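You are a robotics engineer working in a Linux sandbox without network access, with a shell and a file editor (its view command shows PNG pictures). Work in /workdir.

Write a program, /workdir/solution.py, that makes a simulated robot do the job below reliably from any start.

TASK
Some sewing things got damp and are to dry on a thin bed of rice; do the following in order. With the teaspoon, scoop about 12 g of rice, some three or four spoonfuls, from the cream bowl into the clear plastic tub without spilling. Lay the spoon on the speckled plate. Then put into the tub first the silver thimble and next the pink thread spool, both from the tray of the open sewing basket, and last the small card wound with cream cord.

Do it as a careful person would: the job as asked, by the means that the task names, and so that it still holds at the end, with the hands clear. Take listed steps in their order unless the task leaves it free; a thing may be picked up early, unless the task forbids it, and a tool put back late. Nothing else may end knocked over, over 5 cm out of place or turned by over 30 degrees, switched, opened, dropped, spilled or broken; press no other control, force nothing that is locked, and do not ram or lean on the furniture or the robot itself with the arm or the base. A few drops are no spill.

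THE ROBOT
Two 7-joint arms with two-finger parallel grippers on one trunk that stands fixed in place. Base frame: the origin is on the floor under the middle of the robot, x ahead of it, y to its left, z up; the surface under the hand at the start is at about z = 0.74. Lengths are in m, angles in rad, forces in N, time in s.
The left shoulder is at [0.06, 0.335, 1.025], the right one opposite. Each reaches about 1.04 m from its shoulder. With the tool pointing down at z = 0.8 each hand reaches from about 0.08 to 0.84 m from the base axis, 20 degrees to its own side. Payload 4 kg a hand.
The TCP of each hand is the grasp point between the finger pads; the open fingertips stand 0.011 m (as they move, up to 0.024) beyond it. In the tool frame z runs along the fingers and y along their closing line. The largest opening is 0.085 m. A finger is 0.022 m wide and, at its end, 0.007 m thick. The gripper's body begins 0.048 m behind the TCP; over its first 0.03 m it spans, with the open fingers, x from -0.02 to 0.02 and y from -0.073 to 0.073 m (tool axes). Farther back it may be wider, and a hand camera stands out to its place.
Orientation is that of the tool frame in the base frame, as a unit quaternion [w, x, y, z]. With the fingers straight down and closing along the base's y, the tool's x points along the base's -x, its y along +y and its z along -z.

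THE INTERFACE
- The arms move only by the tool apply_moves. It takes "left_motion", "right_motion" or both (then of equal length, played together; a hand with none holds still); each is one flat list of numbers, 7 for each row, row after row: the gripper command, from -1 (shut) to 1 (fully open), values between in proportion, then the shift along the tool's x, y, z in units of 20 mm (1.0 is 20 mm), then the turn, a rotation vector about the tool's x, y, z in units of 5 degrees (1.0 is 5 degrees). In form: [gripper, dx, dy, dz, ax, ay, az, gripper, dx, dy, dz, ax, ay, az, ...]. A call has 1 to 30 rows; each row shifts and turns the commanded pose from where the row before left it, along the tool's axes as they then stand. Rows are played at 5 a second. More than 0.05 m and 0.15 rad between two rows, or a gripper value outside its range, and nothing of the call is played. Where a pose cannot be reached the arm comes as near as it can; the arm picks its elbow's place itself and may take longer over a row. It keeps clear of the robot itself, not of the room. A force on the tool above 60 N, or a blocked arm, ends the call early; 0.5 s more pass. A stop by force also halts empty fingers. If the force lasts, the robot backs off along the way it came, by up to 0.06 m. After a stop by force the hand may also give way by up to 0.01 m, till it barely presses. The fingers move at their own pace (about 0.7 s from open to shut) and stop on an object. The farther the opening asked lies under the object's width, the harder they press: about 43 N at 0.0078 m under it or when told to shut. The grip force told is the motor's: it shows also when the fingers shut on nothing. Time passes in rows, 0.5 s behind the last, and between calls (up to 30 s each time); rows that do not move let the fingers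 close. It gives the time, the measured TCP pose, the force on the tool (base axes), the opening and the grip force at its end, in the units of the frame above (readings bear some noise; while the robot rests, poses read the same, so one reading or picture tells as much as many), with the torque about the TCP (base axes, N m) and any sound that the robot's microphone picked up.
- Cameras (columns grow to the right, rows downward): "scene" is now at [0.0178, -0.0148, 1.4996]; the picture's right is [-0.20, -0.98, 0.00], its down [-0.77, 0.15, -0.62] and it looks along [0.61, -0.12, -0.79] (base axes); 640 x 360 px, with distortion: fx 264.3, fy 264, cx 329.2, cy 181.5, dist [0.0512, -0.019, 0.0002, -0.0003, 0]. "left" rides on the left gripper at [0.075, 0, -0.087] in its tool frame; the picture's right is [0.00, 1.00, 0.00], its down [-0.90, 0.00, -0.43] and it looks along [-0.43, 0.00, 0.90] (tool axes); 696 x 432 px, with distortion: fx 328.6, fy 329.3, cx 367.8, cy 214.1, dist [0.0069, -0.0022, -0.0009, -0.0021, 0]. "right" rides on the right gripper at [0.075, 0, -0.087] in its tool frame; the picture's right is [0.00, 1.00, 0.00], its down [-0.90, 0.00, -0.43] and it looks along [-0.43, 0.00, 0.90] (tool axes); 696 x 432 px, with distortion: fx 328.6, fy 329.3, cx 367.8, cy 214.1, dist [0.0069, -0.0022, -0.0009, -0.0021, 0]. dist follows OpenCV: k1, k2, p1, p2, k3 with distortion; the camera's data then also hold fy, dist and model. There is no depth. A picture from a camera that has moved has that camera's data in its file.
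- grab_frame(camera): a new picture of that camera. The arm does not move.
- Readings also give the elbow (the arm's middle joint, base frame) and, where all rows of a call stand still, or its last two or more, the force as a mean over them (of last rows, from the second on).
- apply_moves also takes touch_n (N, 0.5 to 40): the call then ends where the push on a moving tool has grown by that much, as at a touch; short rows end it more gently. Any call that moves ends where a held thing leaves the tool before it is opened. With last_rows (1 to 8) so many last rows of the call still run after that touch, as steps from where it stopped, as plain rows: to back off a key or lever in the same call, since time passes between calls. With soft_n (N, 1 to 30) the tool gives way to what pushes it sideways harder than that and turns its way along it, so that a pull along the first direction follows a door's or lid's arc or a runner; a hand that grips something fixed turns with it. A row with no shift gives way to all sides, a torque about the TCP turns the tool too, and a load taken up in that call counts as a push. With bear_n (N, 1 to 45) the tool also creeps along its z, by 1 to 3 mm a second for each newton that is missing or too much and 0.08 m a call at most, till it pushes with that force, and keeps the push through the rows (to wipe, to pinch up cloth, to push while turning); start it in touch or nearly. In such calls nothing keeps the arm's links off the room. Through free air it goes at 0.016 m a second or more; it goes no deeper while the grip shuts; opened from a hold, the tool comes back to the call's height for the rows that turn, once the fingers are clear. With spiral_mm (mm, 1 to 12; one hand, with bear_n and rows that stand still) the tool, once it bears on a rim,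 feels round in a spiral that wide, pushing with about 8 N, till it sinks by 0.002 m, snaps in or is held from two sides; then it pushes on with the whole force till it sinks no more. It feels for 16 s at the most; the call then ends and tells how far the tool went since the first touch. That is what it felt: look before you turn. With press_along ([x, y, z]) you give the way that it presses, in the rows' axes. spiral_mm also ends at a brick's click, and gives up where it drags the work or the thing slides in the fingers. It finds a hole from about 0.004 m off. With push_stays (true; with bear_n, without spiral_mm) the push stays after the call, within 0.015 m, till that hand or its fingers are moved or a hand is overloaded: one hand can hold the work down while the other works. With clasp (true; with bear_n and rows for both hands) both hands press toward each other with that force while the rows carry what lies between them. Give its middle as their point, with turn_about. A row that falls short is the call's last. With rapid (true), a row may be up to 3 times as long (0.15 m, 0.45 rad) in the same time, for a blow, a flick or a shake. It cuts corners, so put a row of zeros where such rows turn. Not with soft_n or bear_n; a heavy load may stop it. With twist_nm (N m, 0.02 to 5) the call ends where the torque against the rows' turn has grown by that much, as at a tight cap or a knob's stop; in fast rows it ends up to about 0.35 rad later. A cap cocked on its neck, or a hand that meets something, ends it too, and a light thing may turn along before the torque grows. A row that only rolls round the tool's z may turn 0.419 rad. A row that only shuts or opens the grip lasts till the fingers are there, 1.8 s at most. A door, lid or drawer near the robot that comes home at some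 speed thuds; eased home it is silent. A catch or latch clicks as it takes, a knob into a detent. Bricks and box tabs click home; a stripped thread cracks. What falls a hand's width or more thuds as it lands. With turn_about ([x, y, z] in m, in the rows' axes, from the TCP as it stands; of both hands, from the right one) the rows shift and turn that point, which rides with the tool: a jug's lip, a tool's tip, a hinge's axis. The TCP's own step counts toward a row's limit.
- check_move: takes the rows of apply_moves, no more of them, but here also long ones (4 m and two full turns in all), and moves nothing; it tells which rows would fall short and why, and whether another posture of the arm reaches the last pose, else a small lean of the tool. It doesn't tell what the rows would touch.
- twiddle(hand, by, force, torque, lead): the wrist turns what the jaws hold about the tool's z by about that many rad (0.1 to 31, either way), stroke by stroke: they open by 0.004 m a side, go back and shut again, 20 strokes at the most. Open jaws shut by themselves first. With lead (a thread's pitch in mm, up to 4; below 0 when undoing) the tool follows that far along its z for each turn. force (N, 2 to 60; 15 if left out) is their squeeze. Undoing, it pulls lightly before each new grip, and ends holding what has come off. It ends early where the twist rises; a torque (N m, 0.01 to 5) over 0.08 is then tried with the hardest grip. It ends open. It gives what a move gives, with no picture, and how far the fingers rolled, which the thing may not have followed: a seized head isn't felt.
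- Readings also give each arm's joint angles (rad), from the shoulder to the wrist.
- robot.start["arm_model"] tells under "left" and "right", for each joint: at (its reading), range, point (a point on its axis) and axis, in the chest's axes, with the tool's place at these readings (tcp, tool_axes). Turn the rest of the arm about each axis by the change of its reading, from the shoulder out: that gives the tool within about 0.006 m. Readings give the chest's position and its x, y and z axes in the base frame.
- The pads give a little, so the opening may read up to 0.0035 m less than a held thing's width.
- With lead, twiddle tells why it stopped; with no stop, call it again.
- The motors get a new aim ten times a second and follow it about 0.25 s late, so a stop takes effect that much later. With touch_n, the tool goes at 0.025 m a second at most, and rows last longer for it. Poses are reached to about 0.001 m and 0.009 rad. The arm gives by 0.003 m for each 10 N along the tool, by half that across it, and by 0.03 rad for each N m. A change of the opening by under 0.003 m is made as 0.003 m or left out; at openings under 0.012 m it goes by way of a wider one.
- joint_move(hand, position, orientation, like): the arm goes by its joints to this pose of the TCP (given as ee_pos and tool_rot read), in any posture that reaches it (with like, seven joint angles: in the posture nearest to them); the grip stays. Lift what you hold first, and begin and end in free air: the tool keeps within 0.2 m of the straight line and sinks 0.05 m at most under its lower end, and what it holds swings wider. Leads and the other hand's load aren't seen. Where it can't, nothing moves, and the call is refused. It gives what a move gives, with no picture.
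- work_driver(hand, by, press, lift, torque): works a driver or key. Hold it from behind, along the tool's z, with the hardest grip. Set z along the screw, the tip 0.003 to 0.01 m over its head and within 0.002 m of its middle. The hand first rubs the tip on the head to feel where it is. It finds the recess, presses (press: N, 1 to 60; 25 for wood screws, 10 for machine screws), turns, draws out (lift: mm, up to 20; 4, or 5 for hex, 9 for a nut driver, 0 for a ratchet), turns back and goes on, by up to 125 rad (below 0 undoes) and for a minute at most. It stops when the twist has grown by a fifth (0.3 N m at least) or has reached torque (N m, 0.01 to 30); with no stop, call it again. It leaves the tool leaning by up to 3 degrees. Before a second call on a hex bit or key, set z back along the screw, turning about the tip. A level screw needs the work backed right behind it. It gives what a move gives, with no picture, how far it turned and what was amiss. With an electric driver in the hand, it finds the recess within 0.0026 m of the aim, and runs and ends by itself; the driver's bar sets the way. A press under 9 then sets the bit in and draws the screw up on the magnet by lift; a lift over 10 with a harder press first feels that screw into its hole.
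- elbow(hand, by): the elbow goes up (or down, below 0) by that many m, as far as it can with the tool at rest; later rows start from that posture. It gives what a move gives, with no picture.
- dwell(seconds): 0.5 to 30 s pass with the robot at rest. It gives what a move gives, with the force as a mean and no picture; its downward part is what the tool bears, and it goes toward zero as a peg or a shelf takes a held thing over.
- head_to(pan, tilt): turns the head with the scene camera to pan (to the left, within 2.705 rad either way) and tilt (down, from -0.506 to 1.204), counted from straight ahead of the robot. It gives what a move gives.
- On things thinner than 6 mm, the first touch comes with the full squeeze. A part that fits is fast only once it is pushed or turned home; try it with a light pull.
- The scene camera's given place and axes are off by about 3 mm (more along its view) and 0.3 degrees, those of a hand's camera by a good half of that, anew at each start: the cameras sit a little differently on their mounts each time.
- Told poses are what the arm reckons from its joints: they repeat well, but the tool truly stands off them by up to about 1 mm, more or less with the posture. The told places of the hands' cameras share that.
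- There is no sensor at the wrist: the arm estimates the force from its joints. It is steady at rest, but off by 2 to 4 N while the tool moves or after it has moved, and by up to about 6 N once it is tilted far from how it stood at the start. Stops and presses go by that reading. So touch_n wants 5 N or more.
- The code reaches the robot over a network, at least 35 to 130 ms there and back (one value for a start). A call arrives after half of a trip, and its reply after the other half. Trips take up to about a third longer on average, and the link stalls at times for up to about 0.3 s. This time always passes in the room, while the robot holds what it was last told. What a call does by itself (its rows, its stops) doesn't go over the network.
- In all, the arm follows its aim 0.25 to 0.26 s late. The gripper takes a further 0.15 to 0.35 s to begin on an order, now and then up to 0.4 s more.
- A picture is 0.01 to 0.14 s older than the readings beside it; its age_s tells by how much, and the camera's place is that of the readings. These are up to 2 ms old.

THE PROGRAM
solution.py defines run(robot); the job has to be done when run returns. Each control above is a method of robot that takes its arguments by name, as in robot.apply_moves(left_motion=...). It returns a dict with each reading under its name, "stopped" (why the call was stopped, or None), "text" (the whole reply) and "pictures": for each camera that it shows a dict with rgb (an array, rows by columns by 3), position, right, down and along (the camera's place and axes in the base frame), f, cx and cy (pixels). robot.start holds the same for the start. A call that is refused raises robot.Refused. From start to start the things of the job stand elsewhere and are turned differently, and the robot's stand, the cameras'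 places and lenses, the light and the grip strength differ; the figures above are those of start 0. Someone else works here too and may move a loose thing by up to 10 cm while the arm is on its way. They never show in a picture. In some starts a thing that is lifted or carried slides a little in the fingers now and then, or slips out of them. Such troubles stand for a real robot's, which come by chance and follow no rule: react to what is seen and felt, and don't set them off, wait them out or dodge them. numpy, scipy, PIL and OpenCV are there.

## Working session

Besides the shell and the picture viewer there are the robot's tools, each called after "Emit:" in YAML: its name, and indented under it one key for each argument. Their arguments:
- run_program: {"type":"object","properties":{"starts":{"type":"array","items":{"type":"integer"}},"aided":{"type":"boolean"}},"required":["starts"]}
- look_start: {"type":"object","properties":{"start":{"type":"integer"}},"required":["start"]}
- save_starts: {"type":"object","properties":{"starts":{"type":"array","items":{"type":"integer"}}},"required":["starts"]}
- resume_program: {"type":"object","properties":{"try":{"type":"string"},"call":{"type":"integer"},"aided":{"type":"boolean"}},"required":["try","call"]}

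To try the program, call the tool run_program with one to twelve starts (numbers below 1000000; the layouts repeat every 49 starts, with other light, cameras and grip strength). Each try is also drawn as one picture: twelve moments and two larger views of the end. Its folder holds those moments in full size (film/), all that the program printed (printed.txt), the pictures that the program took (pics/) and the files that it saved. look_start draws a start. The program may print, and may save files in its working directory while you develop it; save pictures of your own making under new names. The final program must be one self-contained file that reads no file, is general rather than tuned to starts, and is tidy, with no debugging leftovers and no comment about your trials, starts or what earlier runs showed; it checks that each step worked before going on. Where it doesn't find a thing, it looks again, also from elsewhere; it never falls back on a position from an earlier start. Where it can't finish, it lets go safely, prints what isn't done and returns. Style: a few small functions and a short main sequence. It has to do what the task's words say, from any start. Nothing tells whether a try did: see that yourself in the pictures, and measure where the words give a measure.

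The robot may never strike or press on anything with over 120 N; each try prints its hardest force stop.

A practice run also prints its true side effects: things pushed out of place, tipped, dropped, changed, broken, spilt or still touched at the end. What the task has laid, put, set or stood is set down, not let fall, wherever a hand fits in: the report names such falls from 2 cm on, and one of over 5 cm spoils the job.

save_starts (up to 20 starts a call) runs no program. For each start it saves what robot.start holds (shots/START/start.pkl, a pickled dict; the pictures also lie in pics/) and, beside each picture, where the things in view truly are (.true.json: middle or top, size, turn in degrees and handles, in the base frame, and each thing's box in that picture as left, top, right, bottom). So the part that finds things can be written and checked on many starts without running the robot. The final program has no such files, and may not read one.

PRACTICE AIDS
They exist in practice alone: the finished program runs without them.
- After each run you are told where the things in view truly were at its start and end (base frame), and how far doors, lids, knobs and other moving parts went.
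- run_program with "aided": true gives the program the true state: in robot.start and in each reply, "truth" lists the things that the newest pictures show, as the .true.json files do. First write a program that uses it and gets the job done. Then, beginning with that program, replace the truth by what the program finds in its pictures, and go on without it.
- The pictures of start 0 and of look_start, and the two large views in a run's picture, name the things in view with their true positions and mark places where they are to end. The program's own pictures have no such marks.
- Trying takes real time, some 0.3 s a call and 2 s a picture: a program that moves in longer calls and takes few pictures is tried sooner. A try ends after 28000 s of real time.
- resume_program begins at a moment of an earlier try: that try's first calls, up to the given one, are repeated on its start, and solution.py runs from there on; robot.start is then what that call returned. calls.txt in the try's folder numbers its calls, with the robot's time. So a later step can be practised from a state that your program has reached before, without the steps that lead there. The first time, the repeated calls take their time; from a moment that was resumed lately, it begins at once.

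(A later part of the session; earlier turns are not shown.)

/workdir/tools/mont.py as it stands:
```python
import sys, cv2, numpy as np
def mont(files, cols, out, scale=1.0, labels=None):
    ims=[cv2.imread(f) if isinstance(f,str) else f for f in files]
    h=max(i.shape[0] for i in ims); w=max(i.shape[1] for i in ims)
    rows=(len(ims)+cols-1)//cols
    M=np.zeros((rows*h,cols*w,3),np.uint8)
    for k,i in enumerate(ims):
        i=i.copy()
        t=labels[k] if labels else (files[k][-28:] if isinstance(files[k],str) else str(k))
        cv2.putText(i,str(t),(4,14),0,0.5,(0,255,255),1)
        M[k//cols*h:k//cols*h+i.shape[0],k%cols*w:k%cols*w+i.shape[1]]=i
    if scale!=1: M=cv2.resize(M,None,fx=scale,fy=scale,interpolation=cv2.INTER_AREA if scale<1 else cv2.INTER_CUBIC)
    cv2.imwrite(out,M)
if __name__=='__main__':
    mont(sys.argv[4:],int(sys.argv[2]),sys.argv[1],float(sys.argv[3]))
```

View /workdir/runs/056_start100/film.png

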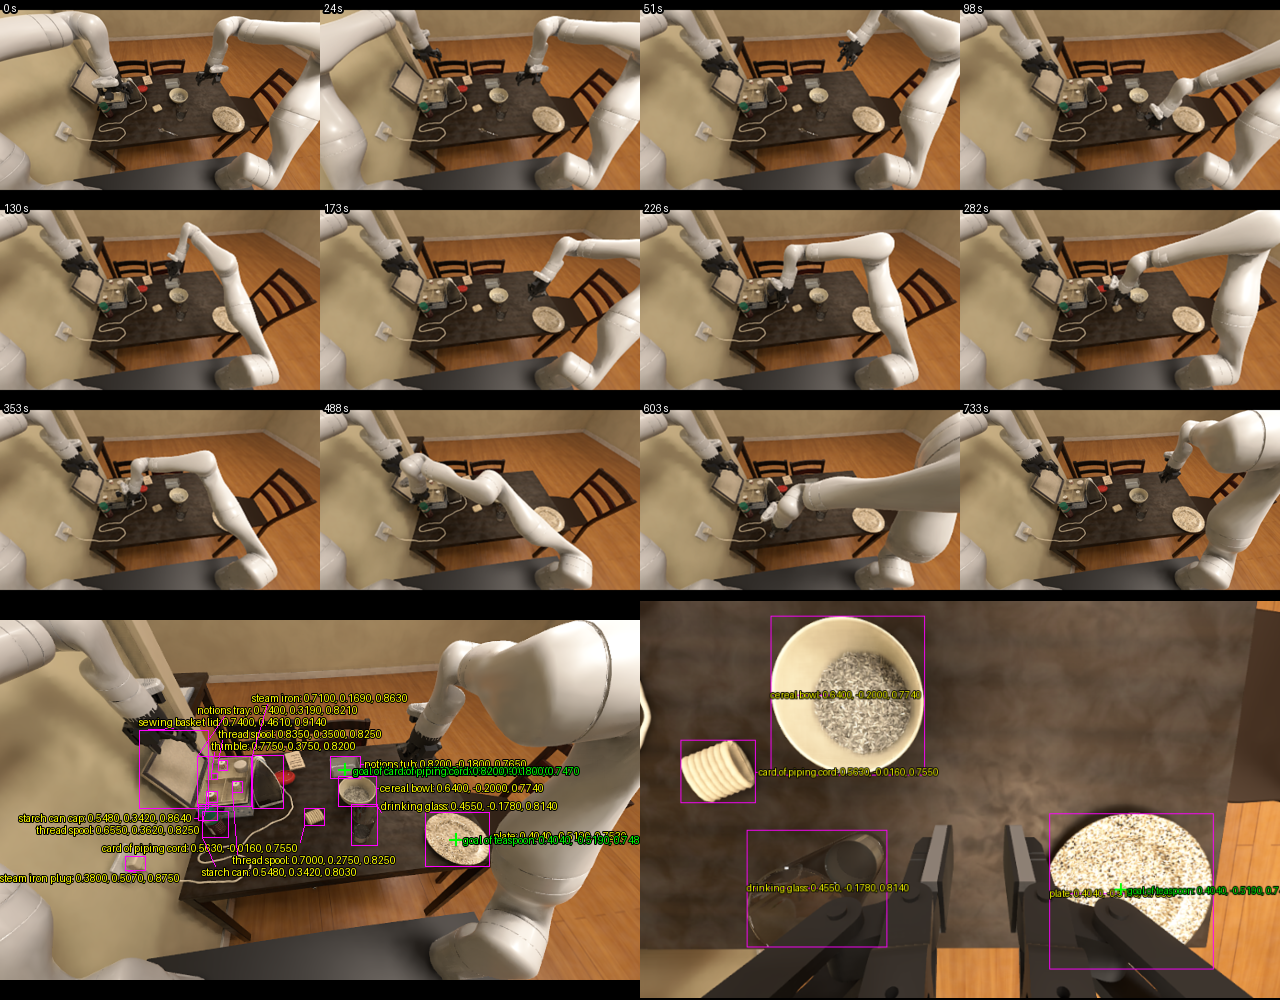

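```bash
cd /workdir; ls runs/056_start110/film runs/056_start118/film | head -40; ls runs/056_start110/*.pkl | tail -22; ls runs/056_start118/*.pkl | tail -5; grep -v "^ *[0-9.]*    [lr] " runs/056_start110/log.txt | tail -32; cat tools/vp.py
```

```text
runs/056_start110/film:
00_0s.png
01_19s.png
02_45s.png
03_63s.png
04_104s.png
05_125s.png
06_162s.png
07_198s.png
08_255s.png
09_300s.png
10_371s.png
11_431s.png

runs/056_start118/film:
00_0s.png
01_24s.png
02_44s.png
03_80s.png
04_105s.png
05_143s.png
06_174s.png
07_219s.png
08_278s.png
09_345s.png
10_405s.png
11_480s.png
runs/056_start110/v37_lay_spoon.pkl
runs/056_start110/v38_check_laid_spoon_laidspoon_plate.pkl
runs/056_start110/v39_look_for_thimble.pkl
runs/056_start110/v40_look_for_thimble.pkl
runs/056_start110/v41_look_for_thimble.pkl
runs/056_start110/v42_pick_thimble.pkl
runs/056_start110/v43_pick_thimble.pkl
runs/056_start110/v44_put_in_tub_thimble.pkl
runs/056_start110/v45_check_laid_thimble_thimble_tub.pkl
runs/056_start110/v46_check_laid_thimble_thimble_tub.pkl
runs/056_start110/v47_check_laid_thimble_thimble_tub.pkl
runs/056_start110/v48_check_laid_thimble_thimble_tub.pkl
runs/056_start110/v49_look_for_spool.pkl
runs/056_start110/v50_look_for_spool.pkl
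runs/056_start110/v51_look_for_spool.pkl
runs/056_start110/v52_pick_spool.pkl
runs/056_start110/v53_pick_spool.pkl
runs/056_start110/v54_put_in_tub_spool.pkl
runs/056_start110/v55_check_laid_spool_spool_tub.pkl
runs/056_start110/v56_pick_card.pkl
runs/056_start110/v57_put_in_tub_card.pkl
runs/056_start110/v58_check_laid_card_card_tub.pkl
runs/056_start118/v59_put_in_tub_card.pkl
runs/056_start118/v60_check_laid_card_card_tub.pkl
runs/056_start118/v61_check_laid_card_card_tub.pkl
runs/056_start118/v62_check_laid_card_card_tub.pkl
runs/056_start118/v63_check_laid_card_card_tub.pkl
 289.0 CONFIRM thimble True 0.37 (-1 2)
 294.3 >> put_on_table
 311.2 >> pick thimble
 316.5 MOVED thimble (775 375 820) -> (447 89 750) yaw 76.0 tilt 0
 316.5 CONFIRM thimble True 0.48 (0 3)
 325.1 INHAND 44 thimble off (0 -1 -0) tilt 1 vs 0
 325.1 CONFIRM tub True 0.86 (-4 4) 0
 333.2 MOVED notions tub (820 -180 765) -> (814 -174 765) yaw 93.0 tilt 0
 333.2 MOVED thimble (720 -80 851) -> (797 -136 757) yaw 82.0 tilt 14
 338.7 FIND thimble False () (0 -5) cpu 0
 338.7 PRINT The thimble was set down, but it cannot be made out in the tub.
 338.7 >> put_in_tub spool
 341.7 >> look_for spool
 347.6 FIND spool True 0.97 (-1 1) cpu 0
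 347.6 >> pick spool
 351.4 CONFIRM spool True 0.96 (0 1)
 357.6 >> put_on_table
 375.9 >> pick spool
 381.0 MOVED thread spool (835 350 825) -> (450 70 755) yaw 105.0 tilt 0
 381.0 CONFIRM spool True 0.99 (-0 2)
 389.7 INHAND 54 spool off (-3 -1 1) tilt 0 vs 0
 389.7 CONFIRM tub True 0.95 (-1 4) 0
 400.6 MOVED notions tub (814 -174 765) -> (816 -168 765) yaw 94.0 tilt 0
 400.6 MOVED thimble (798 -135 757) -> (799 -130 757) yaw 83.0 tilt 18
 400.6 MOVED thread spool (713 -78 856) -> (829 -133 763) yaw 111.0 tilt 8
 400.6 >> put_in_tub card
 400.6 >> pick card
 407.5 CONFIRM card True 0.84 (1 1) 1
 417.9 INHAND 57 card off (-1 -0 -2) tilt 4 vs 0
 417.9 CONFIRM tub True 0.88 (-5 4) 0
 427.1 MOVED card of piping cord (707 -76 853) -> (812 -179 764) yaw -176.0 tilt 4
 431.2 END
import sys,pickle,glob,cv2
sys.path.insert(0,'/workdir/tools')
from mont import mont
out,cols,scale=sys.argv[1],int(sys.argv[2]),float(sys.argv[3])
fs=sys.argv[4:]
mont([pickle.load(open(f,'rb'))['pic']['rgb'][...,::-1].copy() for f in fs],cols,out,scale,[f[-30:] for f in fs])
```

```bash
cd /workdir; python tools/vp.py view/s.png 2 0.9 runs/056_start110/v45*.pkl runs/056_start110/v47*.pkl runs/056_start110/v58*.pkl runs/056_start118/v62*.pkl; grep -v "^ *[0-9.]*    [lr] " runs/056_start118/log.txt | tail -18
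```

```text
 412.5 >> pick spool
 418.2 MOVED thread spool (835 400 825) -> (389 50 755) yaw 104.0 tilt 0
 418.2 CONFIRM spool True 0.99 (1 1)
 427.4 INHAND 56 spool off (-2 -1 -0) tilt 0 vs 0
 427.4 CONFIRM tub True 0.92 (1 1) 0
 436.1 MOVED notions tub (817 -127 765) -> (818 -121 765) yaw 92.0 tilt 0
 436.1 MOVED thimble (798 -90 758) -> (819 -149 757) yaw 113.0 tilt 2
 436.1 MOVED thread spool (718 -29 854) -> (836 -87 761) yaw 104.0 tilt 10
 436.1 >> put_in_tub card
 436.1 >> pick card
 440.7 CONFIRM card True 0.86 (1 1) 0
 449.1 INHAND 59 card off (-1 -1 -0) tilt 1 vs 0
 449.1 CONFIRM tub True 0.85 (-1 1) -0
 471.2 MOVED notions tub (818 -121 765) -> (812 -123 765) yaw 92.0 tilt 0
 471.2 MOVED thimble (819 -149 757) -> (813 -153 756) yaw 118.0 tilt 8
 471.2 MOVED thread spool (836 -87 761) -> (830 -87 761) yaw 104.0 tilt 9
 471.2 MOVED card of piping cord (713 -29 854) -> (809 -127 769) yaw 176.0 tilt 34
 479.9 END
```

View /workdir/view/s.png

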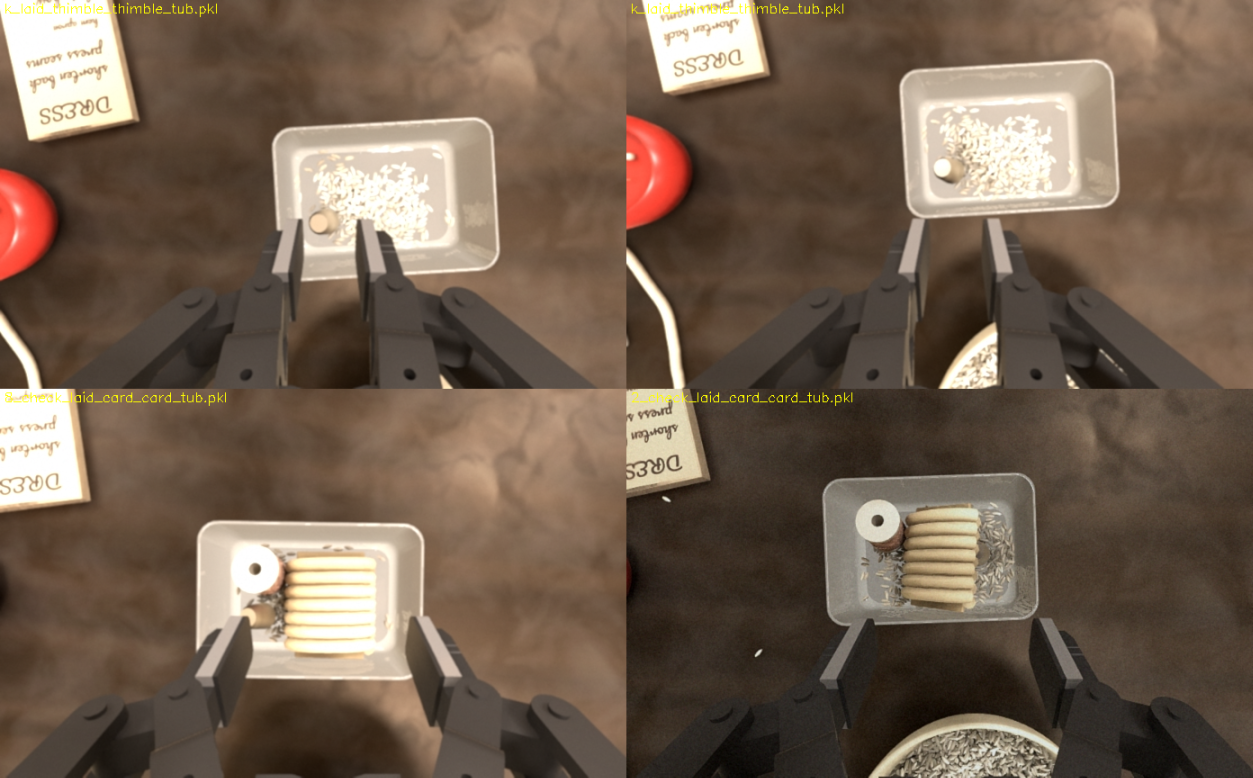

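```bash
cd /workdir; grep -v "^ *[0-9.]*    [lr] " runs/056_start118/log.txt | sed -n '10,200p' | grep -v "CONFIRM\|INHAND" | head -60;  awk '$1>425 && $1<473' runs/056_start118/log.txt | cut -c1-150; ls runs/056_start118/*.pkl | tail -18
```

```text
  62.6 FIND tray True 0.55 (0 -1) 0 cpu 4
  62.6 >> pick spoon
  90.3 >> put_on_table
 108.1 >> pick spoon
 115.4 MOVED teaspoon (356 -82 747) -> (632 -373 747) yaw -28.0 tilt 5
 121.3 >> scoop
 139.1 >> pour tub
 153.1 << rice mm2 1558 g 5.0
 153.1 << spoon_slide (-1 1 1) 0.0017
 153.1 >> scoop
 173.6 >> pour tub
 188.5 << rice mm2 2436 g 7.8
 188.5 << spoon_slide (-2 2 -1) 0.003
 188.5 >> scoop
 206.5 >> pour tub
 221.4 << rice mm2 2907 g 9.3
 221.4 << spoon_slide (-3 1 3) 0.0044
 221.4 >> scoop
 240.6 >> pour tub
 255.6 << rice mm2 3132 g 10.0
 255.6 << spoon_slide (-3 1 4) 0.0051
 255.6 >> scoop
 278.3 >> pour tub
 293.3 << rice mm2 3698 g 11.8
 293.3 >> lay_spoon
 306.0 MOVED teaspoon (413 -495 862) -> (418 -501 753) yaw -90.0 tilt 5
 306.0 >> put_in_tub thimble
 310.3 >> look_for thimble
 319.5 FIND thimble True 0.34 (0 -0) cpu 0
 319.5 >> pick thimble
 331.5 >> put_on_table
 349.9 >> pick thimble
 355.2 MOVED thimble (775 425 820) -> (390 48 750) yaw 105.0 tilt 0
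 371.6 MOVED notions tub (820 -130 765) -> (817 -127 765) yaw 91.0 tilt 0
 371.6 MOVED thimble (721 -30 851) -> (798 -90 758) yaw 110.0 tilt 8
 377.3 >> put_in_tub spool
 380.1 >> look_for spool
 385.5 FIND spool True 0.97 (-0 -0) cpu 0
 385.5 >> pick spool
 394.7 >> put_on_table
 412.5 >> pick spool
 418.2 MOVED thread spool (835 400 825) -> (389 50 755) yaw 104.0 tilt 0
 436.1 MOVED notions tub (817 -127 765) -> (818 -121 765) yaw 92.0 tilt 0
 436.1 MOVED thimble (798 -90 758) -> (819 -149 757) yaw 113.0 tilt 2
 436.1 MOVED thread spool (718 -29 854) -> (836 -87 761) yaw 104.0 tilt 10
 436.1 >> put_in_tub card
 436.1 >> pick card
 471.2 MOVED notions tub (818 -121 765) -> (812 -123 765) yaw 92.0 tilt 0
 471.2 MOVED thimble (819 -149 757) -> (813 -153 756) yaw 118.0 tilt 8
 471.2 MOVED thread spool (836 -87 761) -> (830 -87 761) yaw 104.0 tilt 9
 471.2 MOVED card of piping cord (713 -29 854) -> (809 -127 769) yaw 176.0 tilt 34
 479.9 END
 427.4    r (709 -28 881) yaw 0 gap 0.0281 elb (307 -120 1293) q [0.7, 0.9, 0.4, 1.2, -0.2, 0.7, -0.4] 
 427.4 INHAND 56 spool off (-2 -1 -0) tilt 0 vs 0
 427.4 CONFIRM tub True 0.92 (1 1) 0
 429.1    r (826 -90 860) yaw 1 gap 0.0281 elb (399 -171 1217) q [0.5, 1.1, 0.3, 0.8, -0.2, 0.9, -0.2] 
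 430.3    r (826 -88 816) yaw 2 gap 0.0281 elb (405 -164 1199) q [0.5, 1.1, 0.3, 0.8, -0.2, 0.8, -0.2] 
 432.3    r (826 -90 790) yaw 1 gap 0.0281 elb (412 -165 1186) q [0.5, 1.2, 0.3, 0.8, -0.2, 0.8, -0.2] 
 433.8    r (826 -90 790) yaw 1 gap 0.0351 elb (412 -165 1186) q [0.5, 1.2, 0.3, 0.8, -0.2, 0.8, -0.2] 
 435.1    r (825 -90 820) yaw 1 gap 0.0351 elb (405 -167 1203) q [0.5, 1.1, 0.3, 0.8, -0.2, 0.8, -0.2] 
 436.1    r (827 -89 862) yaw 2 gap 0.0351 elb (400 -171 1215) q [0.5, 1.1, 0.3, 0.7, -0.2, 0.9, -0.2] 
 436.1 MOVED notions tub (817 -127 765) -> (818 -121 765) yaw 92.0 tilt 0
 436.1 MOVED thimble (798 -90 758) -> (819 -149 757) yaw 113.0 tilt 2
 436.1 MOVED thread spool (718 -29 854) -> (836 -87 761) yaw 104.0 tilt 10
 436.1 >> put_in_tub card
 436.1 >> pick card
 437.4    r (827 -89 861) yaw 2 gap 0.0741 elb (400 -171 1215) q [0.5, 1.1, 0.3, 0.7, -0.2, 0.9, -0.2] 
 440.7    r (513 97 820) yaw 25 gap 0.0741 elb (217 -84 1328) q [1.0, 0.8, 0.3, 1.7, -0.1, 0.3, -0.3] 
 440.7 CONFIRM card True 0.86 (1 1) 0
 441.6    r (516 97 790) yaw 24 gap 0.0741 elb (226 -68 1309) q [1.0, 0.8, 0.3, 1.7, -0.1, 0.3, -0.3] 
 443.2    r (515 96 770) yaw 24 gap 0.0741 elb (233 -61 1299) q [1.0, 0.9, 0.3, 1.7, -0.1, 0.2, -0.3] 
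 445.1    r (515 96 770) yaw 24 gap 0.0601 elb (233 -61 1299) q [1.0, 0.9, 0.3, 1.7, -0.1, 0.2, -0.3] 
 446.6    r (516 96 820) yaw 24 gap 0.0601 elb (217 -82 1327) q [1.0, 0.8, 0.3, 1.7, -0.1, 0.3, -0.3] 
 449.1    r (698 -28 870) yaw 2 gap 0.0601 elb (302 -119 1296) q [0.7, 0.9, 0.4, 1.3, -0.2, 0.7, -0.4] 
 449.1 INHAND 59 card off (-1 -1 -0) tilt 1 vs 0
 449.1 CONFIRM tub True 0.85 (-1 1) -0
 450.8    r (802 -136 849) yaw 1 gap 0.0601 elb (383 -183 1250) q [0.4, 1.0, 0.3, 1.0, -0.2, 0.7, -0.2] 
 451.9    r (801 -136 805) yaw 1 gap 0.0601 elb (395 -181 1232) q [0.4, 1.1, 0.3, 1.0, -0.3, 0.7, -0.1] 
 453.7    r (802 -135 795) yaw 2 gap 0.0601 elb (397 -180 1227) q [0.4, 1.1, 0.3, 1.0, -0.2, 0.6, -0.1] ['stopped in row 6 (right hand): the force on 
 454.5    r (801 -140 804) yaw 1 gap 0.0601 elb (396 -183 1231) q [0.4, 1.1, 0.3, 1.0, -0.2, 0.7, -0.1] 
 456.2    r (802 -140 796) yaw 1 gap 0.0601 elb (397 -182 1228) q [0.4, 1.1, 0.3, 1.1, -0.2, 0.6, -0.1] ['stopped in row 5 (right hand): the force on 
 456.9    r (797 -136 803) yaw 2 gap 0.0601 elb (393 -179 1233) q [0.4, 1.0, 0.3, 1.1, -0.2, 0.7, -0.1] 
 458.7    r (798 -136 795) yaw 2 gap 0.0601 elb (395 -179 1231) q [0.4, 1.1, 0.3, 1.1, -0.2, 0.6, -0.1] ['stopped in row 6 (right hand): the force on 
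 460.2    r (806 -136 805) yaw 1 gap 0.0601 elb (398 -182 1227) q [0.4, 1.1, 0.3, 1.0, -0.2, 0.7, -0.2] 
 462.0    r (807 -136 795) yaw 1 gap 0.0601 elb (401 -181 1222) q [0.4, 1.1, 0.3, 1.0, -0.2, 0.7, -0.2] ['stopped in row 6 (right hand): the force on 
 462.9    r (801 -132 804) yaw 2 gap 0.0601 elb (395 -180 1230) q [0.4, 1.1, 0.3, 1.0, -0.2, 0.7, -0.1] 
 464.7    r (802 -132 795) yaw 2 gap 0.0601 elb (397 -179 1227) q [0.4, 1.1, 0.3, 1.0, -0.2, 0.6, -0.1] ['stopped in row 6 (right hand): the force on 
 465.6    r (791 -136 803) yaw 1 gap 0.0601 elb (390 -179 1238) q [0.4, 1.0, 0.3, 1.1, -0.2, 0.6, -0.2] 
 467.2    r (792 -135 795) yaw 1 gap 0.0601 elb (393 -177 1233) q [0.4, 1.0, 0.3, 1.1, -0.2, 0.6, -0.2] ['stopped in row 5 (right hand): the force on 
 469.1    r (792 -136 794) yaw 1 gap 0.0667 elb (392 -178 1233) q [0.4, 1.0, 0.3, 1.1, -0.2, 0.6, -0.2] 
 470.3    r (792 -137 809) yaw 2 gap 0.0671 elb (389 -183 1242) q [0.4, 1.0, 0.3, 1.1, -0.2, 0.6, -0.1] 
 471.2    r (791 -135 849) yaw 2 gap 0.0671 elb (377 -186 1261) q [0.4, 1.0, 0.3, 1.1, -0.2, 0.7, -0.2] 
 471.2 MOVED notions tub (818 -121 765) -> (812 -123 765) yaw 92.0 tilt 0
 471.2 MOVED thimble (819 -149 757) -> (813 -153 756) yaw 118.0 tilt 8
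 471.2 MOVED thread spool (836 -87 761) -> (830 -87 761) yaw 104.0 tilt 9
 471.2 MOVED card of piping cord (713 -29 854) -> (809 -127 769) yaw 176.0 tilt 34
runs/056_start118/v46_put_in_tub_thimble.pkl
runs/056_start118/v47_check_laid_thimble_thimble_tub.pkl
runs/056_start118/v48_check_laid_thimble_thimble_tub.pkl
runs/056_start118/v49_check_laid_thimble_thimble_tub.pkl
runs/056_start118/v50_check_laid_thimble_thimble_tub.pkl
runs/056_start118/v51_look_for_spool.pkl
runs/056_start118/v52_look_for_spool.pkl
runs/056_start118/v53_look_for_spool.pkl
runs/056_start118/v54_pick_spool.pkl
runs/056_start118/v55_pick_spool.pkl
runs/056_start118/v56_put_in_tub_spool.pkl
runs/056_start118/v57_check_laid_spool_spool_tub.pkl
runs/056_start118/v58_pick_card.pkl
runs/056_start118/v59_put_in_tub_card.pkl
runs/056_start118/v60_check_laid_card_card_tub.pkl
runs/056_start118/v61_check_laid_card_card_tub.pkl
runs/056_start118/v62_check_laid_card_card_tub.pkl
runs/056_start118/v63_check_laid_card_card_tub.pkl
```

```bash
cd /workdir; python tools/vp.py view/s.png 2 0.9 runs/056_start118/v46*.pkl runs/056_start118/v49*.pkl runs/056_start118/v56*.pkl runs/056_start118/v57*.pkl; cat dev/hook.py | head -90
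```

```text
# ======== practice hook
import pickle, traceback, time as _time
NAMES={'bowl':'cereal bowl','tub':'notions tub','plate':'plate','glass':'drinking glass','spoon':'teaspoon','card':'card of piping cord','spool':'thread spool','thimble':'thimble','tray':'notions tray'}
KNOWN={};COUNT=itertools.count();CLOCK=[0.0];LOG=open('log.txt','w')
def log(*a):
    print('%6.1f'%CLOCK[0],*a,file=LOG,flush=True)
def mm(v): return '('+' '.join('%.0f'%(1000*x) for x in v)+')'
OTHER=[]
def learn(truth):
    for t in truth or []:
        k=t['name']
        if k not in NAMES.values() and k not in('starch can','steam iron','elastic roll'): continue
        if k=='thread spool':
            if not OTHER or any(np.linalg.norm(np.array(t['centre'])-o)<0.015 for o in OTHER): continue
        old=KNOWN.get(k);KNOWN[k]=t
        held=[NAMES[a.held] for a in ARMS if a.held]
        if old and k not in held and (np.linalg.norm(np.array(t['centre'])-old['centre'])>0.003 or abs(old.get('tilt',0)-t.get('tilt',0))>5):
            log('MOVED',k,mm(old['centre']),'->',mm(t['centre']),'yaw',t.get('yaw'),'tilt',t.get('tilt'))
        if k in('cereal bowl','notions tub','drinking glass') and not OTHER:
            off=np.array(t['centre'])-{'cereal bowl':(.59,-.2,0),'notions tub':(.77,-.18,0),'drinking glass':(.405,-.178,0)}[k];off[2]=0
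            OTHER[:]=[off+(.65,.275,.825),off+(.605,.362,.825)]
ARMS=[];STACK=[]
_init=Arm.__init__
def __init__(s,*a): ARMS.append(s);_init(s,*a)
Arm.__init__=__init__
_note=Arm.note
def note(s,r):
    _note(s,r);CLOCK[0]=r['time']
    extra=[l[:90] for l in r['text'].split('\n') if l.startswith(('heard','stopped','the ')) ]
    log('  ',s.side[0],mm(s.pose[:3,3]),'yaw %.0f'%heading(s.pose),'gap',s.opening,'elb',mm(r[s.side+'_elbow']),'q',np.round(r[s.side+'_joint angles'],1).tolist(),extra or '')
Arm.note=note
import sys as _sys
def look(s):
    r=s.robot.grab_frame(camera=s.side);pic=r['pictures'][s.side];pic['position']=pic['position']+s.pose[:3,:3]@s.mount_error;learn(r.get('truth'))
    tag='_'.join(STACK[-1]) if STACK else 'x'
    if not s.mount_error.any() and tag=='survey': tag='mount'
    n=next(COUNT)
    pickle.dump(dict(pic=pic,truth=r.get('truth'),known=dict(KNOWN),pose=s.pose,opening=s.opening,tag=tag,places=dict(s.room.places),held=s.held,grip=s.grip),open('v%02d_%s.pkl'%(n,tag),'wb'))
    t=KNOWN.get(NAMES.get(s.held))
    if t:
        S=s.pose@inverse(s.grip);want=apply(S,(0,0,{'spoon':.007,'thimble':.0105,'spool':.015,'card':.015}[s.held]))
        log('INHAND',n,s.held,'off',mm((t['centre']-want)@S[:3,:3]),'tilt',t.get('tilt'),'vs %.0f'%np.degrees(np.arccos(min(1,S[2,2]))))
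    s.picture=prepared(pic,s.pose,s.opening);return s.picture
Arm.look=look
def err(room,name):
    t=KNOWN.get(NAMES[name])
    if not t or name not in room.places: return ''
    p=room.places[name];per=SHAPES[name]['period']
    if room.looks[name]!=name: return '%s %s y%.0f/%s tilt %s'%(room.looks[name],mm(apply(p,(0,0,.013))-t['centre']),heading(p),t['yaw'],t.get('tilt'))
    return mm(p[:2,3]-t['centre'][:2])+(' %.0f'%((heading(p)-t['yaw']+(90 if name in('tub','tray') else 0)+per/2)%per-per/2) if per else '')
_confirm,_find=Room.confirm,Room.find
def fit_of(s,name,pictures):
    sh=SHAPES[s.looks[name]];return refine(pictures,sh,s.places[name]@inverse(sh['seat']),.008,.4)[0]
def confirm(s,name,picture):
    fit=fit_of(s,name,[picture]);ok=_confirm(s,name,picture);log('CONFIRM',name,ok,'%.2f'%fit,err(s,name));return ok
def find(s,name,pictures,*a):
    t=_time.process_time();ok=_find(s,name,pictures,*a);log('FIND',name,ok,'%.2f'%fit_of(s,name,pictures) if ok else a[2:],err(s,name),'cpu %.0f'%(_time.process_time()-t));return ok
Room.confirm,Room.find=confirm,find
_check=Arm.passes_check
def passes_check(s,p):
    ok=_check(s,p)
    if not ok: log('CHECKFAIL',mm(p[-1][:3,3]),'%.0f'%heading(p[-1]))
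    return ok
Arm.passes_check=passes_check
def traced(name,quiet=False):
    f=globals()[name]
    def g(*a,**k):
        words=[x.replace(' ','') for x in a if isinstance(x,str)]
        if not quiet: log('>>',name,*words)
        STACK.append([name]+words)
        try: r=f(*a,**k)
        except Trouble as e:
            if name in('pick',): log('TROUBLE',name,e)
            raise
        finally: STACK.pop()
        if isinstance(r,(float,bool)): log('<<',name,round(r,4))
        if name=='mount_error': log('<< mount',np.round(r*1000,1))
        if name=='bowl_shift': log('<< spoon_slide',mm(r),np.linalg.norm(r).round(4))
        if name=='rice_cover': log('<< rice mm2',r.sum(),'g %.1f'%(r.sum()*GRAMS_PER_MM2))
        return r
    globals()[name]=g
for _n in ('survey','look_for','pick','scoop','pour','lay_spoon','put_in_tub','put_on_table','turn_over','press_flat'): traced(_n)
for _n in ('mount_error','look_into_tub','check_laid','bowl_shift','rice_cover'): traced(_n,True)
def print(*a,file=None,**k):
    import builtins
    if file is None: log('PRINT',*a)
    else: builtins.print(*a,file=file,**k)
_run=run
```

View /workdir/view/s.png

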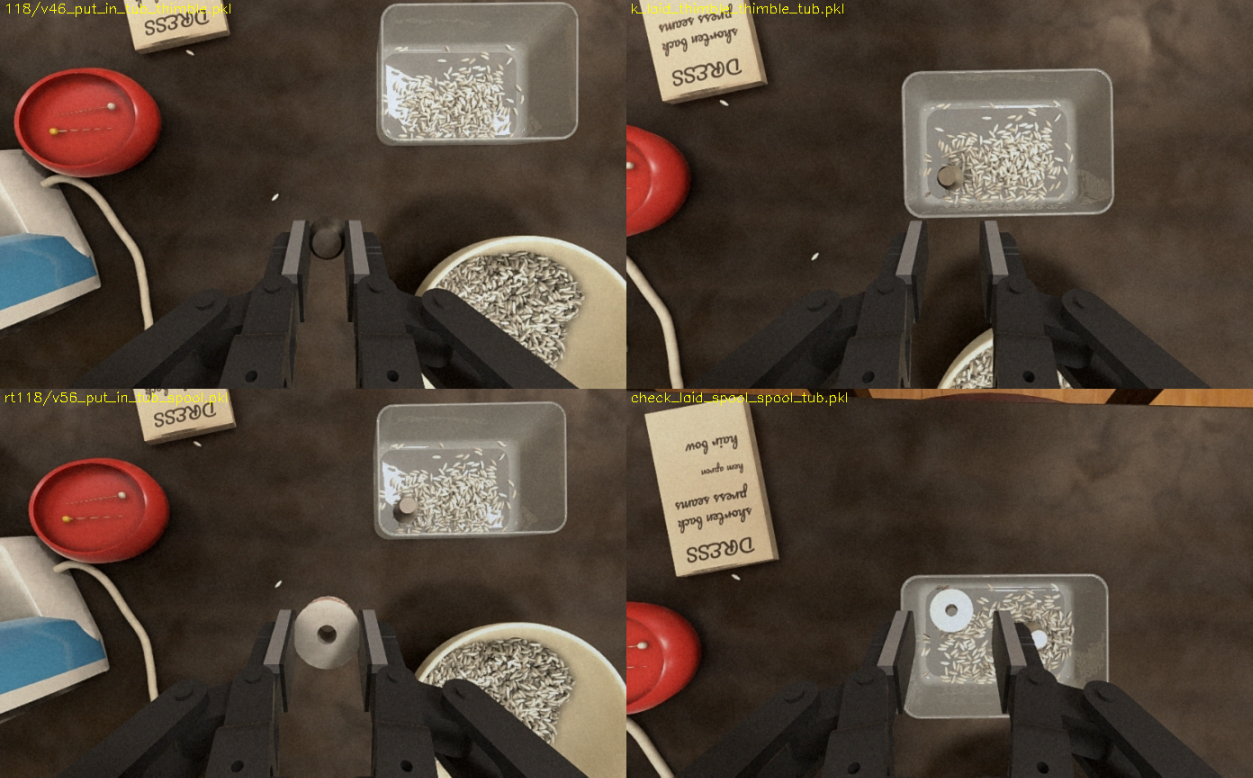

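```bash
cd /workdir; cat dev/p1_geom.py dev/p2_vision.py dev/p3_shapes.py; sed -n '90,200p' dev/hook.py
```

```text
import contextlib
import itertools

import cv2
import numpy as np
from scipy.spatial import KDTree
from scipy.spatial.transform import Rotation

TABLE = 0.74
SHOULDERS = {"left": (0.06, 0.335, 1.025), "right": (0.06, -0.335, 1.025)}
POSTURES = {"left": [-0.5, -0.3, -0.3, 2.0, -0.2, 1.0, 0.3], "right": [-0.2, 0.1, -0.8, 1.7, -0.3, 1.1, 1.2]}
LEAST_YAW = {"left": 150.0, "right": -115.0}    # where the last joint's range begins
ARM_SPAN = 0.722                                # shoulder to wrist, elbow still a little bent
HAND_LENGTH = 0.31                              # wrist to TCP
LENS = np.array([0.075, 0.0, -0.087])           # hand camera in the tool frame
DETOURS = [(size * np.cos(a), size * np.sin(a), 0) for size in (0.07, 0.14, 0.22) for a in np.arange(8) * np.pi / 4]


class Trouble(Exception):
    """A step did not work out."""


class NoRoom(Trouble):
    """None of the ways to do a step is clear and in reach."""


# ---------------------------------------------------------------- poses (4 x 4, angles in degrees)

def frame(point=(0, 0, 0), yaw=0.0, pitch=0.0, roll=0.0):
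    pose = np.eye(4)
    pose[:3, :3] = Rotation.from_euler("ZYX", [yaw, pitch, roll], degrees=True).as_matrix()
    pose[:3, 3] = point
    return pose


def hand(point, yaw, lean=0.0):
    """Fingers down, camera side towards yaw, fingers leaning to that side by lean."""
    return frame(point, yaw, -lean, 180.0)


def apply(pose, points):
    return np.asarray(points, float) @ pose[:3, :3].T + pose[:3, 3]


def inverse(pose):
    return np.linalg.inv(pose)


def raised(pose, height):
    return frame((0, 0, height)) @ pose


def pinned(pose, own_point, place):
    """The pose shifted so that its own_point lies at place."""
    return frame(np.asarray(place) - apply(pose, own_point)) @ pose


def heading(pose):
    return np.degrees(np.arctan2(pose[1, 0], pose[0, 0]))


def wrap(angle, least=-180.0):
    return (angle - least) % 360.0 + least


def turn_between(a, b):
    return Rotation.from_matrix(a[:3, :3].T @ b[:3, :3]).as_rotvec()


def gap_between(a, b):
    return np.linalg.norm(a[:3, 3] - b[:3, 3])


def blend(a, b, part):
    pose = np.eye(4)
    pose[:3, :3] = a[:3, :3] @ Rotation.from_rotvec(part * turn_between(a, b)).as_matrix()
    pose[:3, 3] = a[:3, 3] + part * (b[:3, 3] - a[:3, 3])
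    return pose


def tip_depth(opening):
    """How far the fingertips stand beyond the TCP."""
    return np.sqrt(0.0575 ** 2 - (opening / 2 - 0.0055) ** 2) - 0.0335


# ---------------------------------------------------------------- pictures

def project(picture, points):
    rays = (points - picture["position"]) @ np.array([picture[k] for k in ("right", "down", "along")]).T
    x, y = np.moveaxis(rays[..., :2] / np.maximum(rays[..., 2:], 1e-3), -1, 0).clip(-1.6, 1.6)
    k1, k2, p1, p2, _ = picture["dist"]
    r = x * x + y * y
    gain = 1 + r * (k1 + r * k2)
    u = picture["cx"] + picture["f"] * (x * gain + 2 * p1 * x * y + p2 * (r + 2 * x * x))
    v = picture["cy"] + picture["fy"] * (y * gain + 2 * p2 * x * y + p1 * (r + 2 * y * y))
    return np.stack([u, v], -1).astype(np.float32)


def prepared(picture, pose, opening):
    """The picture with its log brightness and a mask that leaves out the fingers."""
    picture = {key: np.array(value) for key, value in picture.items()}
    rgb = picture["rgb"].astype(np.float32)
    free = np.ones(rgb.shape[:2], np.float32)
    inner, tip = opening / 2 - 0.002, tip_depth(opening)
    pad = [(x, y, z) for x in (-0.012, 0.013) for y in (inner, inner + 0.013) for z in (tip + 0.002, tip - 0.04)]
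    links = [(x, y, z) for x in (-0.02, 0.021) for y, z in
             ((inner, tip - 0.04), (inner + 0.032, tip - 0.046), (0.073, -0.075), (0.0, -0.075))]
    for part, side in itertools.product((pad, links), (1, -1)):
        corners = project(picture, apply(pose, np.array(part) * (1, side, 1)))
        cv2.fillConvexPoly(free, cv2.convexHull(corners.astype(np.int32)), 0)
    return dict(picture, rgb=rgb, free=free, light=np.log(rgb @ np.float32([0.2, 0.3, 0.5]) + 15))


def lattice(origin, count, cell, height=0.0):
    """A square of points in the plane of origin, x along the rows and y along the columns."""
    x, y = np.mgrid[-count:count + 1, -count:count + 1] * cell
    return apply(origin, np.stack([x, y, np.full_like(x, height)], -1))


def sample(picture, layer, points):
    return cv2.remap(picture[layer], project(picture, points), None, cv2.INTER_LINEAR)


def edge_field(pictures, points, faint):
    """Layers over all pictures: rise of light (2), edge of either sign (2), edge strength, seen at all."""
    total = np.zeros((6, *points.shape[:2]), np.float32)
    for picture in pictures:
        free = cv2.erode(sample(picture, "free", points), np.ones((5, 5)))
        gx, gy = np.gradient(cv2.GaussianBlur(sample(picture, "light", points), (0, 0), 0.8))
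        gx, gy = (gx, gy) / np.sqrt(gx * gx + gy * gy + faint * faint)
        total += free * np.array([gx, gy, gx * gx - gy * gy, 2 * gx * gy, gx * gx + gy * gy, free])
    return total / np.maximum(total[5], 1)


def turned_marks(marks, yaw, cell):
    """The cells that the marks fall on at that yaw, and what they ask of the edge field's layers."""
    normal, (light, edge, calm) = marks[:, 3] + np.radians(yaw), marks[:, 4:].T
    wanted = [light * np.cos(normal), light * np.sin(normal), edge * np.cos(2 * normal), edge * np.sin(2 * normal), -calm]
    return np.round(apply(frame(yaw=yaw), marks[:, :3])[:, :2] / cell).astype(int), np.array(wanted)


def score_maps(pictures, shape, guess, steps, yaws, cell, layer):
    """For each yaw, the fit at each cell within steps of guess; heights are taken in steps of layer."""
    size = int(np.linalg.norm(shape["marks"][:, :2], axis=1).max() / cell) + 2
    levels = np.round(shape["marks"][:, 2] / layer)
    scores = np.zeros((len(yaws), 2 * steps + 1, 2 * steps + 1), np.float32)
    for marks in (shape["marks"][levels == level] for level in set(levels)):
        field = edge_field(pictures, lattice(guess, steps + size, cell, marks[:, 2].mean()), shape["faint"])
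        for score, yaw in zip(scores, yaws):
            cells, wanted = turned_marks(marks, yaw, cell)
            for k in np.flatnonzero(wanted.any(1)):
                stencil = np.zeros((2 * size + 1, 2 * size + 1), np.float32)
                np.add.at(stencil, tuple(cells.T + size), wanted[k])
                score += cv2.matchTemplate(field[k], stencil, cv2.TM_CCORR)
    return scores


def peaks(pictures, shape, guess, reach, yaws, cell, layer, count):
    """The poses in the plane of guess at which the shape fits best."""
    steps = int(reach / cell)
    scores = score_maps(pictures, shape, guess, steps, yaws, cell, layer)
    for _ in range(count):
        turn, row, column = np.unravel_index(scores.argmax(), scores.shape)
        yield guess @ frame(((row - steps) * cell, (column - steps) * cell, 0), yaws[turn])
        scores[np.abs(wrap(yaws - yaws[turn])) < 50, max(row - 7, 0):row + 8, max(column - 7, 0):column + 8] = -np.inf


def quality(pictures, shape, pose, in_view):
    """How well the worse half of the shape's outline is borne out; 0 if too little of it is in view."""
    marks, cell = shape["marks"], shape["cell"]
    cells, wanted = turned_marks(marks, 0, cell)
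    size, levels = np.abs(cells).max() + 3, np.round(marks[:, 2] / 0.003) * 0.003
    values = np.zeros((6, len(marks)))
    for z in set(levels):
        field = edge_field(pictures, lattice(pose, size, cell, z), shape["faint"])
        values[:, levels == z] = field[(slice(None), *(cells[levels == z].T + size))]
    weights = np.abs(marks[:, 4:6]).sum(1)
    fits, outline = (values[:5] * wanted).sum(0), (weights > 0) & (values[5] > 0.5)
    if outline.sum() < in_view * (weights > 0).sum():
        return 0.0
    parts = np.sort([part.mean() for part in np.array_split(fits[outline] / weights[outline], 12)])
    return float(parts[:6].mean() + fits[weights == 0].sum() / weights.sum())


def refine(pictures, shape, guess, reach=0.005, in_view=0.8):
    """(quality, pose) of the shape close to guess."""
    yaws = np.linspace(-6, 6, 9) if shape["period"] else np.zeros(1)
    pose = next(peaks(pictures, shape, guess, reach, yaws, shape["cell"], 0.006, 1))
    return quality(pictures, shape, pose, in_view), pose


def search(pictures, shape, guess, reach, count=10):
    """Likely (quality, pose) of the shape within reach of guess, the best first."""
    rough = peaks(pictures, shape, guess, reach, np.arange(0, shape["period"] or 1, 6.0), 2 * shape["cell"], 0.014, count)
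    return sorted((refine(pictures, shape, pose) for pose in rough), key=lambda found: -found[0])


def colour(picture, points):
    """Log red, green and blue at those of the points that are in view."""
    return np.log(sample(picture, "rgb", points[None])[sample(picture, "free", points[None]) > 0.99] + 5)


def relief(first, second, cell=0.0014):
    """Points on the edges of whatever stands on the table, from two pictures taken side by side."""
    base = second["position"] - first["position"]
    points = lattice(frame((*first["position"][:2], TABLE), np.degrees(np.arctan2(base[1], base[0])) - 90), 340, cell)
    views = [(np.log(sample(p, "rgb", points) / 15 + 1) * 85).astype(np.uint8) for p in (first, second)]
    free = [cv2.erode(sample(p, "free", points), np.ones((9, 9))) > 0.99 for p in (first, second)]
    shift = cv2.StereoSGBM_create(-20, 80, 7, 1200, 7200, 1, 31, 20, 200, 1, cv2.STEREO_SGBM_MODE_HH).compute(*views) / 16
    rows, columns = np.indices(shift.shape)
    edges = cv2.blur(np.abs(cv2.Sobel(cv2.GaussianBlur(views[0], (0, 0), 1), cv2.CV_32F, 1, 0)), (5, 5)).max(2)
    sure = (shift > 1) & (edges > 12) & free[0] & free[1][rows, (columns - shift.clip(0)).astype(int)]
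    part = shift[sure] * cell / (shift[sure] * cell + np.linalg.norm(base))
    return points[sure] + part[:, None] * (first["position"] - points[sure])


def clutter(pictures):
    """Columns of points that fill what the pairs of pictures show standing on the table."""
    points = np.concatenate([relief(*pair) for pair in zip(pictures[::2], pictures[1::2])])
    _, cube, counts = np.unique(np.round(points / 0.01), axis=0, return_inverse=True, return_counts=True)
    tops = np.transpose([np.bincount(cube, column) / counts for column in points.T])[counts >= 15]
    tops = tops[tops[:, 2] > TABLE + 0.015]
    tops = tops[KDTree(tops).query_ball_point(tops, 0.03, return_length=True) >= 8]
    return np.array([(x, y, z) for x, y, top in tops for z in np.arange(top, TABLE, -0.02)]).reshape(-1, 3)


# ---------------------------------------------------------------- what the things look like

def ring(radius, z, half=(0.0, 0.0)):
    """A circle, or with half a rectangle with corners of that radius, counter-clockwise."""
    a = np.radians(np.arange(2.5, 365, 5))
    unit = np.c_[np.cos(a), np.sin(a)]
    return np.c_[radius * unit + np.sign(unit) * half, np.full(len(a), z)]


def marks(line, light=0.0, edge=0.0, calm=0.0, shift=0.0):
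    """Marks along a line (shifted to its right), weighted for: lighter on its left, any edge, no edge."""
    line = np.asarray(line, float)
    run = np.r_[0, np.cumsum(np.linalg.norm(np.diff(line, axis=0), axis=1))]
    points = np.transpose([np.interp(np.arange(0.0005, run[-1], 0.001), run, column) for column in line.T])
    dx, dy, _ = np.gradient(points, axis=0).T
    normal = np.arctan2(dx, -dy)
    points[:, :2] -= shift * np.c_[np.cos(normal), np.sin(normal)]
    return np.c_[points, normal, np.full((len(points), 3), (light, edge, calm))]


def stripe(line, width, light=0.0, edge=0.0):
    return np.r_[marks(line, light, edge, shift=width / 2), marks(line, -light, edge, shift=-width / 2)]


def shape(cell, faint, least, period, *parts, seat=frame()):
    """Grid size, edge strength that counts as faint, least quality, yaw after which it looks the same, frame for grasping."""
    return dict(cell=cell, faint=faint, least=least, period=period, marks=np.concatenate(parts), seat=seat)


def flat_spoon(outline, least):
    return shape(0.001, 0.05, least, 360, marks(outline[:9], edge=0.6), marks(outline[8:-8], edge=1.3), marks(outline[-9:], edge=0.6),
                 marks(outline, calm=0.5, shift=0.008), marks([(-0.082, -0.005, 0.005), (-0.082, 0.005, 0.005)], calm=6))


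def leaning_spoon(pitch, sunk, least):
    attitude = pinned(frame(pitch=pitch), TIP if pitch > 0 else SPOON_SIDE[0], (0, 0, -sunk))
    return shape(0.001, 0.05, least, 360, marks(apply(attitude, SPOON_OUTLINE), edge=1), seat=attitude @ frame((0, 0, -0.006)))


def flange(y):
    """The upper rim of a lying spool's white end."""
    return stripe([(0.0145 * np.cos(a), y, 0.0145 * (1 + np.sin(a))) for a in np.radians(np.arange(25, 160, 10))], 0.0026, light=1)


def wall(foot, rim, height, half=(0.0, 0.0)):
    """Points on a round or rounded wall whose radius goes from foot to rim."""
    rings = np.linspace((foot, 0.0), (rim, height), int(height / 0.015) + 2)
    return np.concatenate([marks(ring(radius, z, half))[::6, :3] for radius, z in rings])


def sheet(corner, *sides):
    a, b = [np.linspace((0, 0, 0), side, int(np.linalg.norm(side) / 0.01) + 2) for side in sides]
    return (corner + a[:, None] + b).reshape(-1, 3)


# The spoon's right edge from the handle's end to the tip, as it lies on a table.
SPOON_SIDE = np.array([(-70, 0, 1.5), (-69, -3, 1.5), (-65, -4.4, 1), (-56, -4.4, 1), (-40, -3.8, 3), (-20, -3.1, 7),
                       (0, -2.4, 10), (18, -2.2, 12), (25, -3.5, 11), (29, -8.5, 11), (34, -12, 11), (40, -14, 11),
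                       (46, -14.4, 11), (53, -13.2, 11), (60, -10.6, 11), (66, -6.8, 11), (69, -3.5, 11),
                       (70, 0, 11)]) / 1000
SPOON_OUTLINE = np.r_[SPOON_SIDE, SPOON_SIDE[-2::-1] * (1, -1, 1)]
TIP = SPOON_SIDE[-1]
UPTURNED = frame((0, 0, 0.0135), 0, 3, 180)
THIMBLE_SIDE = ring(0.004, 0.008, (0.0068, 0.0038))
LOWER = frame((0, 0, -0.005))
IN_BOWL = {f"spoon at {pitch} in the bowl": leaning_spoon(pitch, sunk, 0.15) for pitch, sunk in ((-22, 0), (20, 0), (27, 0), (38, 0.012))}
IN_TUB = {f"spoon at {pitch} in the tub": leaning_spoon(pitch, 0, 0.25) for pitch in (20, 27)}

SHAPES = {
    "bowl": shape(0.0015, 0.06, 0.45, 0, marks(ring(0.075, 0.0685), light=1)),
    "plate": shape(0.002, 0.06, 0.4, 0, marks(ring(0.108, 0.022), light=1)),
    "tub": shape(0.0012, 0.05, 0.3, 180, marks(ring(0.011, 0.05, (0.034, 0.054)), light=1)),
    "glass": shape(0.0012, 0.02, 0.11, 0, marks(ring(0.0432, 0.148), light=0.5, edge=0.5), marks(ring(0.028, 0.008), edge=0.7)),
    "tray": shape(0.001, 0.04, 0.28, 360, marks(ring(0.002, 0.026, (0.131, 0.088)), light=0.5),
                  stripe(ring(0.005, 0.026, (0.117, 0.0755)), 0.0033, edge=0.5),
                  stripe([(0, -0.08, 0.026), (0, 0.08, 0.026)], 0.0037, edge=1),
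                  stripe([(-0.12, 0, 0.026), (0, 0, 0.026)], 0.0037, edge=1),
                  *[marks([(0.01, y, 0.026), (0.11, y, 0.026)], calm=2.5) for y in (-0.002, 0.002)]),
    "spoon": flat_spoon(SPOON_OUTLINE, 0.23),
    "upturned spoon": flat_spoon(apply(UPTURNED, SPOON_OUTLINE[::-1]), 0.255),
    "laid spoon": shape(0.0015, 0.15, 0.16, 360, marks(SPOON_OUTLINE, light=-1), marks(SPOON_OUTLINE[8:-8], light=-1)),
    "card": shape(0.001, 0.06, 0.2, 180, marks(ring(0.012, 0.016, (0.023, 0.0178)), light=1),
                  *[stripe([(x, -0.02, 0.028), (x, 0.02, 0.028)], 0.0035, -0.3) for x in np.arange(-2.5, 3) * 0.0086]),
    "spool": shape(0.0006, 0.03, 0.5, 0, marks(ring(0.0145, 0.03), light=1), marks(ring(0.0035, 0.03), light=-3)),
    "thimble": shape(0.0008, 0.02, 0.21, 0, marks(ring(0.0062, 0.021), edge=1), marks(ring(0.0094, 0.0), edge=0.5)[::3],
                     marks(ring(0.0025, 0.021), calm=0.5)),
    "upturned thimble": shape(0.0008, 0.02, 0.25, 0, marks(ring(0.009, 0.021), edge=1), marks(ring(0.0035, 0.021), calm=0.5)),
    "lying thimble": shape(0.0008, 0.04, 0.3, 180, marks(THIMBLE_SIDE, light=1), marks(THIMBLE_SIDE, calm=0.5, shift=0.007), seat=LOWER),
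    "lying spool": shape(0.0006, 0.02, 0.22, 180, flange(0.0137), flange(-0.0137),
                         *[marks([(x, -0.012, 0.0145), (x, 0.012, 0.0145)], edge=0.7) for x in (-0.0142, 0.0142)], seat=LOWER),
    **IN_BOWL, **IN_TUB,
}

# The inner and rear edges of the open fingers' light side faces, in the plane of those faces.
PAD_PLANE = frame((0.012, 0, 0), pitch=90)
PADS = shape(0.0004, 0.03, 0.6, 0, *[marks([(0.0269, 0.0427 * side, 0), (x, y * side, 0)], light=weight * side)
                                     for side in (1, -1) for x, y, weight in ((-0.0076, 0.0427, -1), (0.0269, 0.0497, 3))])

# How a thing can look once it has fallen, in general and in certain vessels.
FALLEN = {"spoon": ["spoon", "upturned spoon"], "thimble": ["thimble", "lying thimble", "upturned thimble"],
          "spool": ["spool", "lying spool"], "card": ["card"],
          ("spoon", "plate"): ["laid spoon"], ("spoon", "bowl"): IN_BOWL, ("spoon", "tub"): IN_TUB}

VESSELS = {"tray": (0.0, 0.125), "bowl": (0.03, 0.055), "tub": (0.006, 0.055), "plate": (0.011, 0.06)}   # floor: height, radius
BODIES = {
    "bowl": wall(0.06, 0.076, 0.068),
    "plate": wall(0.08, 0.108, 0.026),
    "tub": wall(0.005, 0.011, 0.05, (0.034, 0.054)),
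    "glass": wall(0.032, 0.043, 0.148),
    "tray": np.r_[wall(0.003, 0.003, 0.026, (0.117, 0.0755)), wall(0.002, 0.002, 0.088, (0.133, 0.092)) - (0, 0, 0.07),
                  sheet((0, -0.08, 0), (0, 0.16, 0), (0, 0, 0.026)), sheet((-0.12, 0, 0), (0.12, 0, 0), (0, 0, 0.026)),
                  sheet((-0.135, 0.095, 0.019), (0.27, 0, 0), (0, 0.058, 0.179))],
    "spoon": marks(SPOON_OUTLINE)[::10, :3],
    "card": wall(0.005, 0.005, 0.028, (0.03, 0.025)),
    "spool": wall(0.0145, 0.0145, 0.03),
    "thimble": wall(0.0095, 0.0065, 0.021),
}
_run=run
def run(robot):
    learn(robot.start.get('truth'));learn(robot.start.get('truth'))
    try: _run(robot);log('END')
    except Exception as e:
        log('EXC',traceback.format_exc()[-500:])
        for a in ARMS:
            if a.command<0:
                try:
                    a.held=None;a.look();a.fingers(.085);a.follow(a.sweep(a.pose,overhead((*a.pose[:2,3],1.15),heading(a.pose))));a.look()
                except Exception as e: log('EXC2',e)
```

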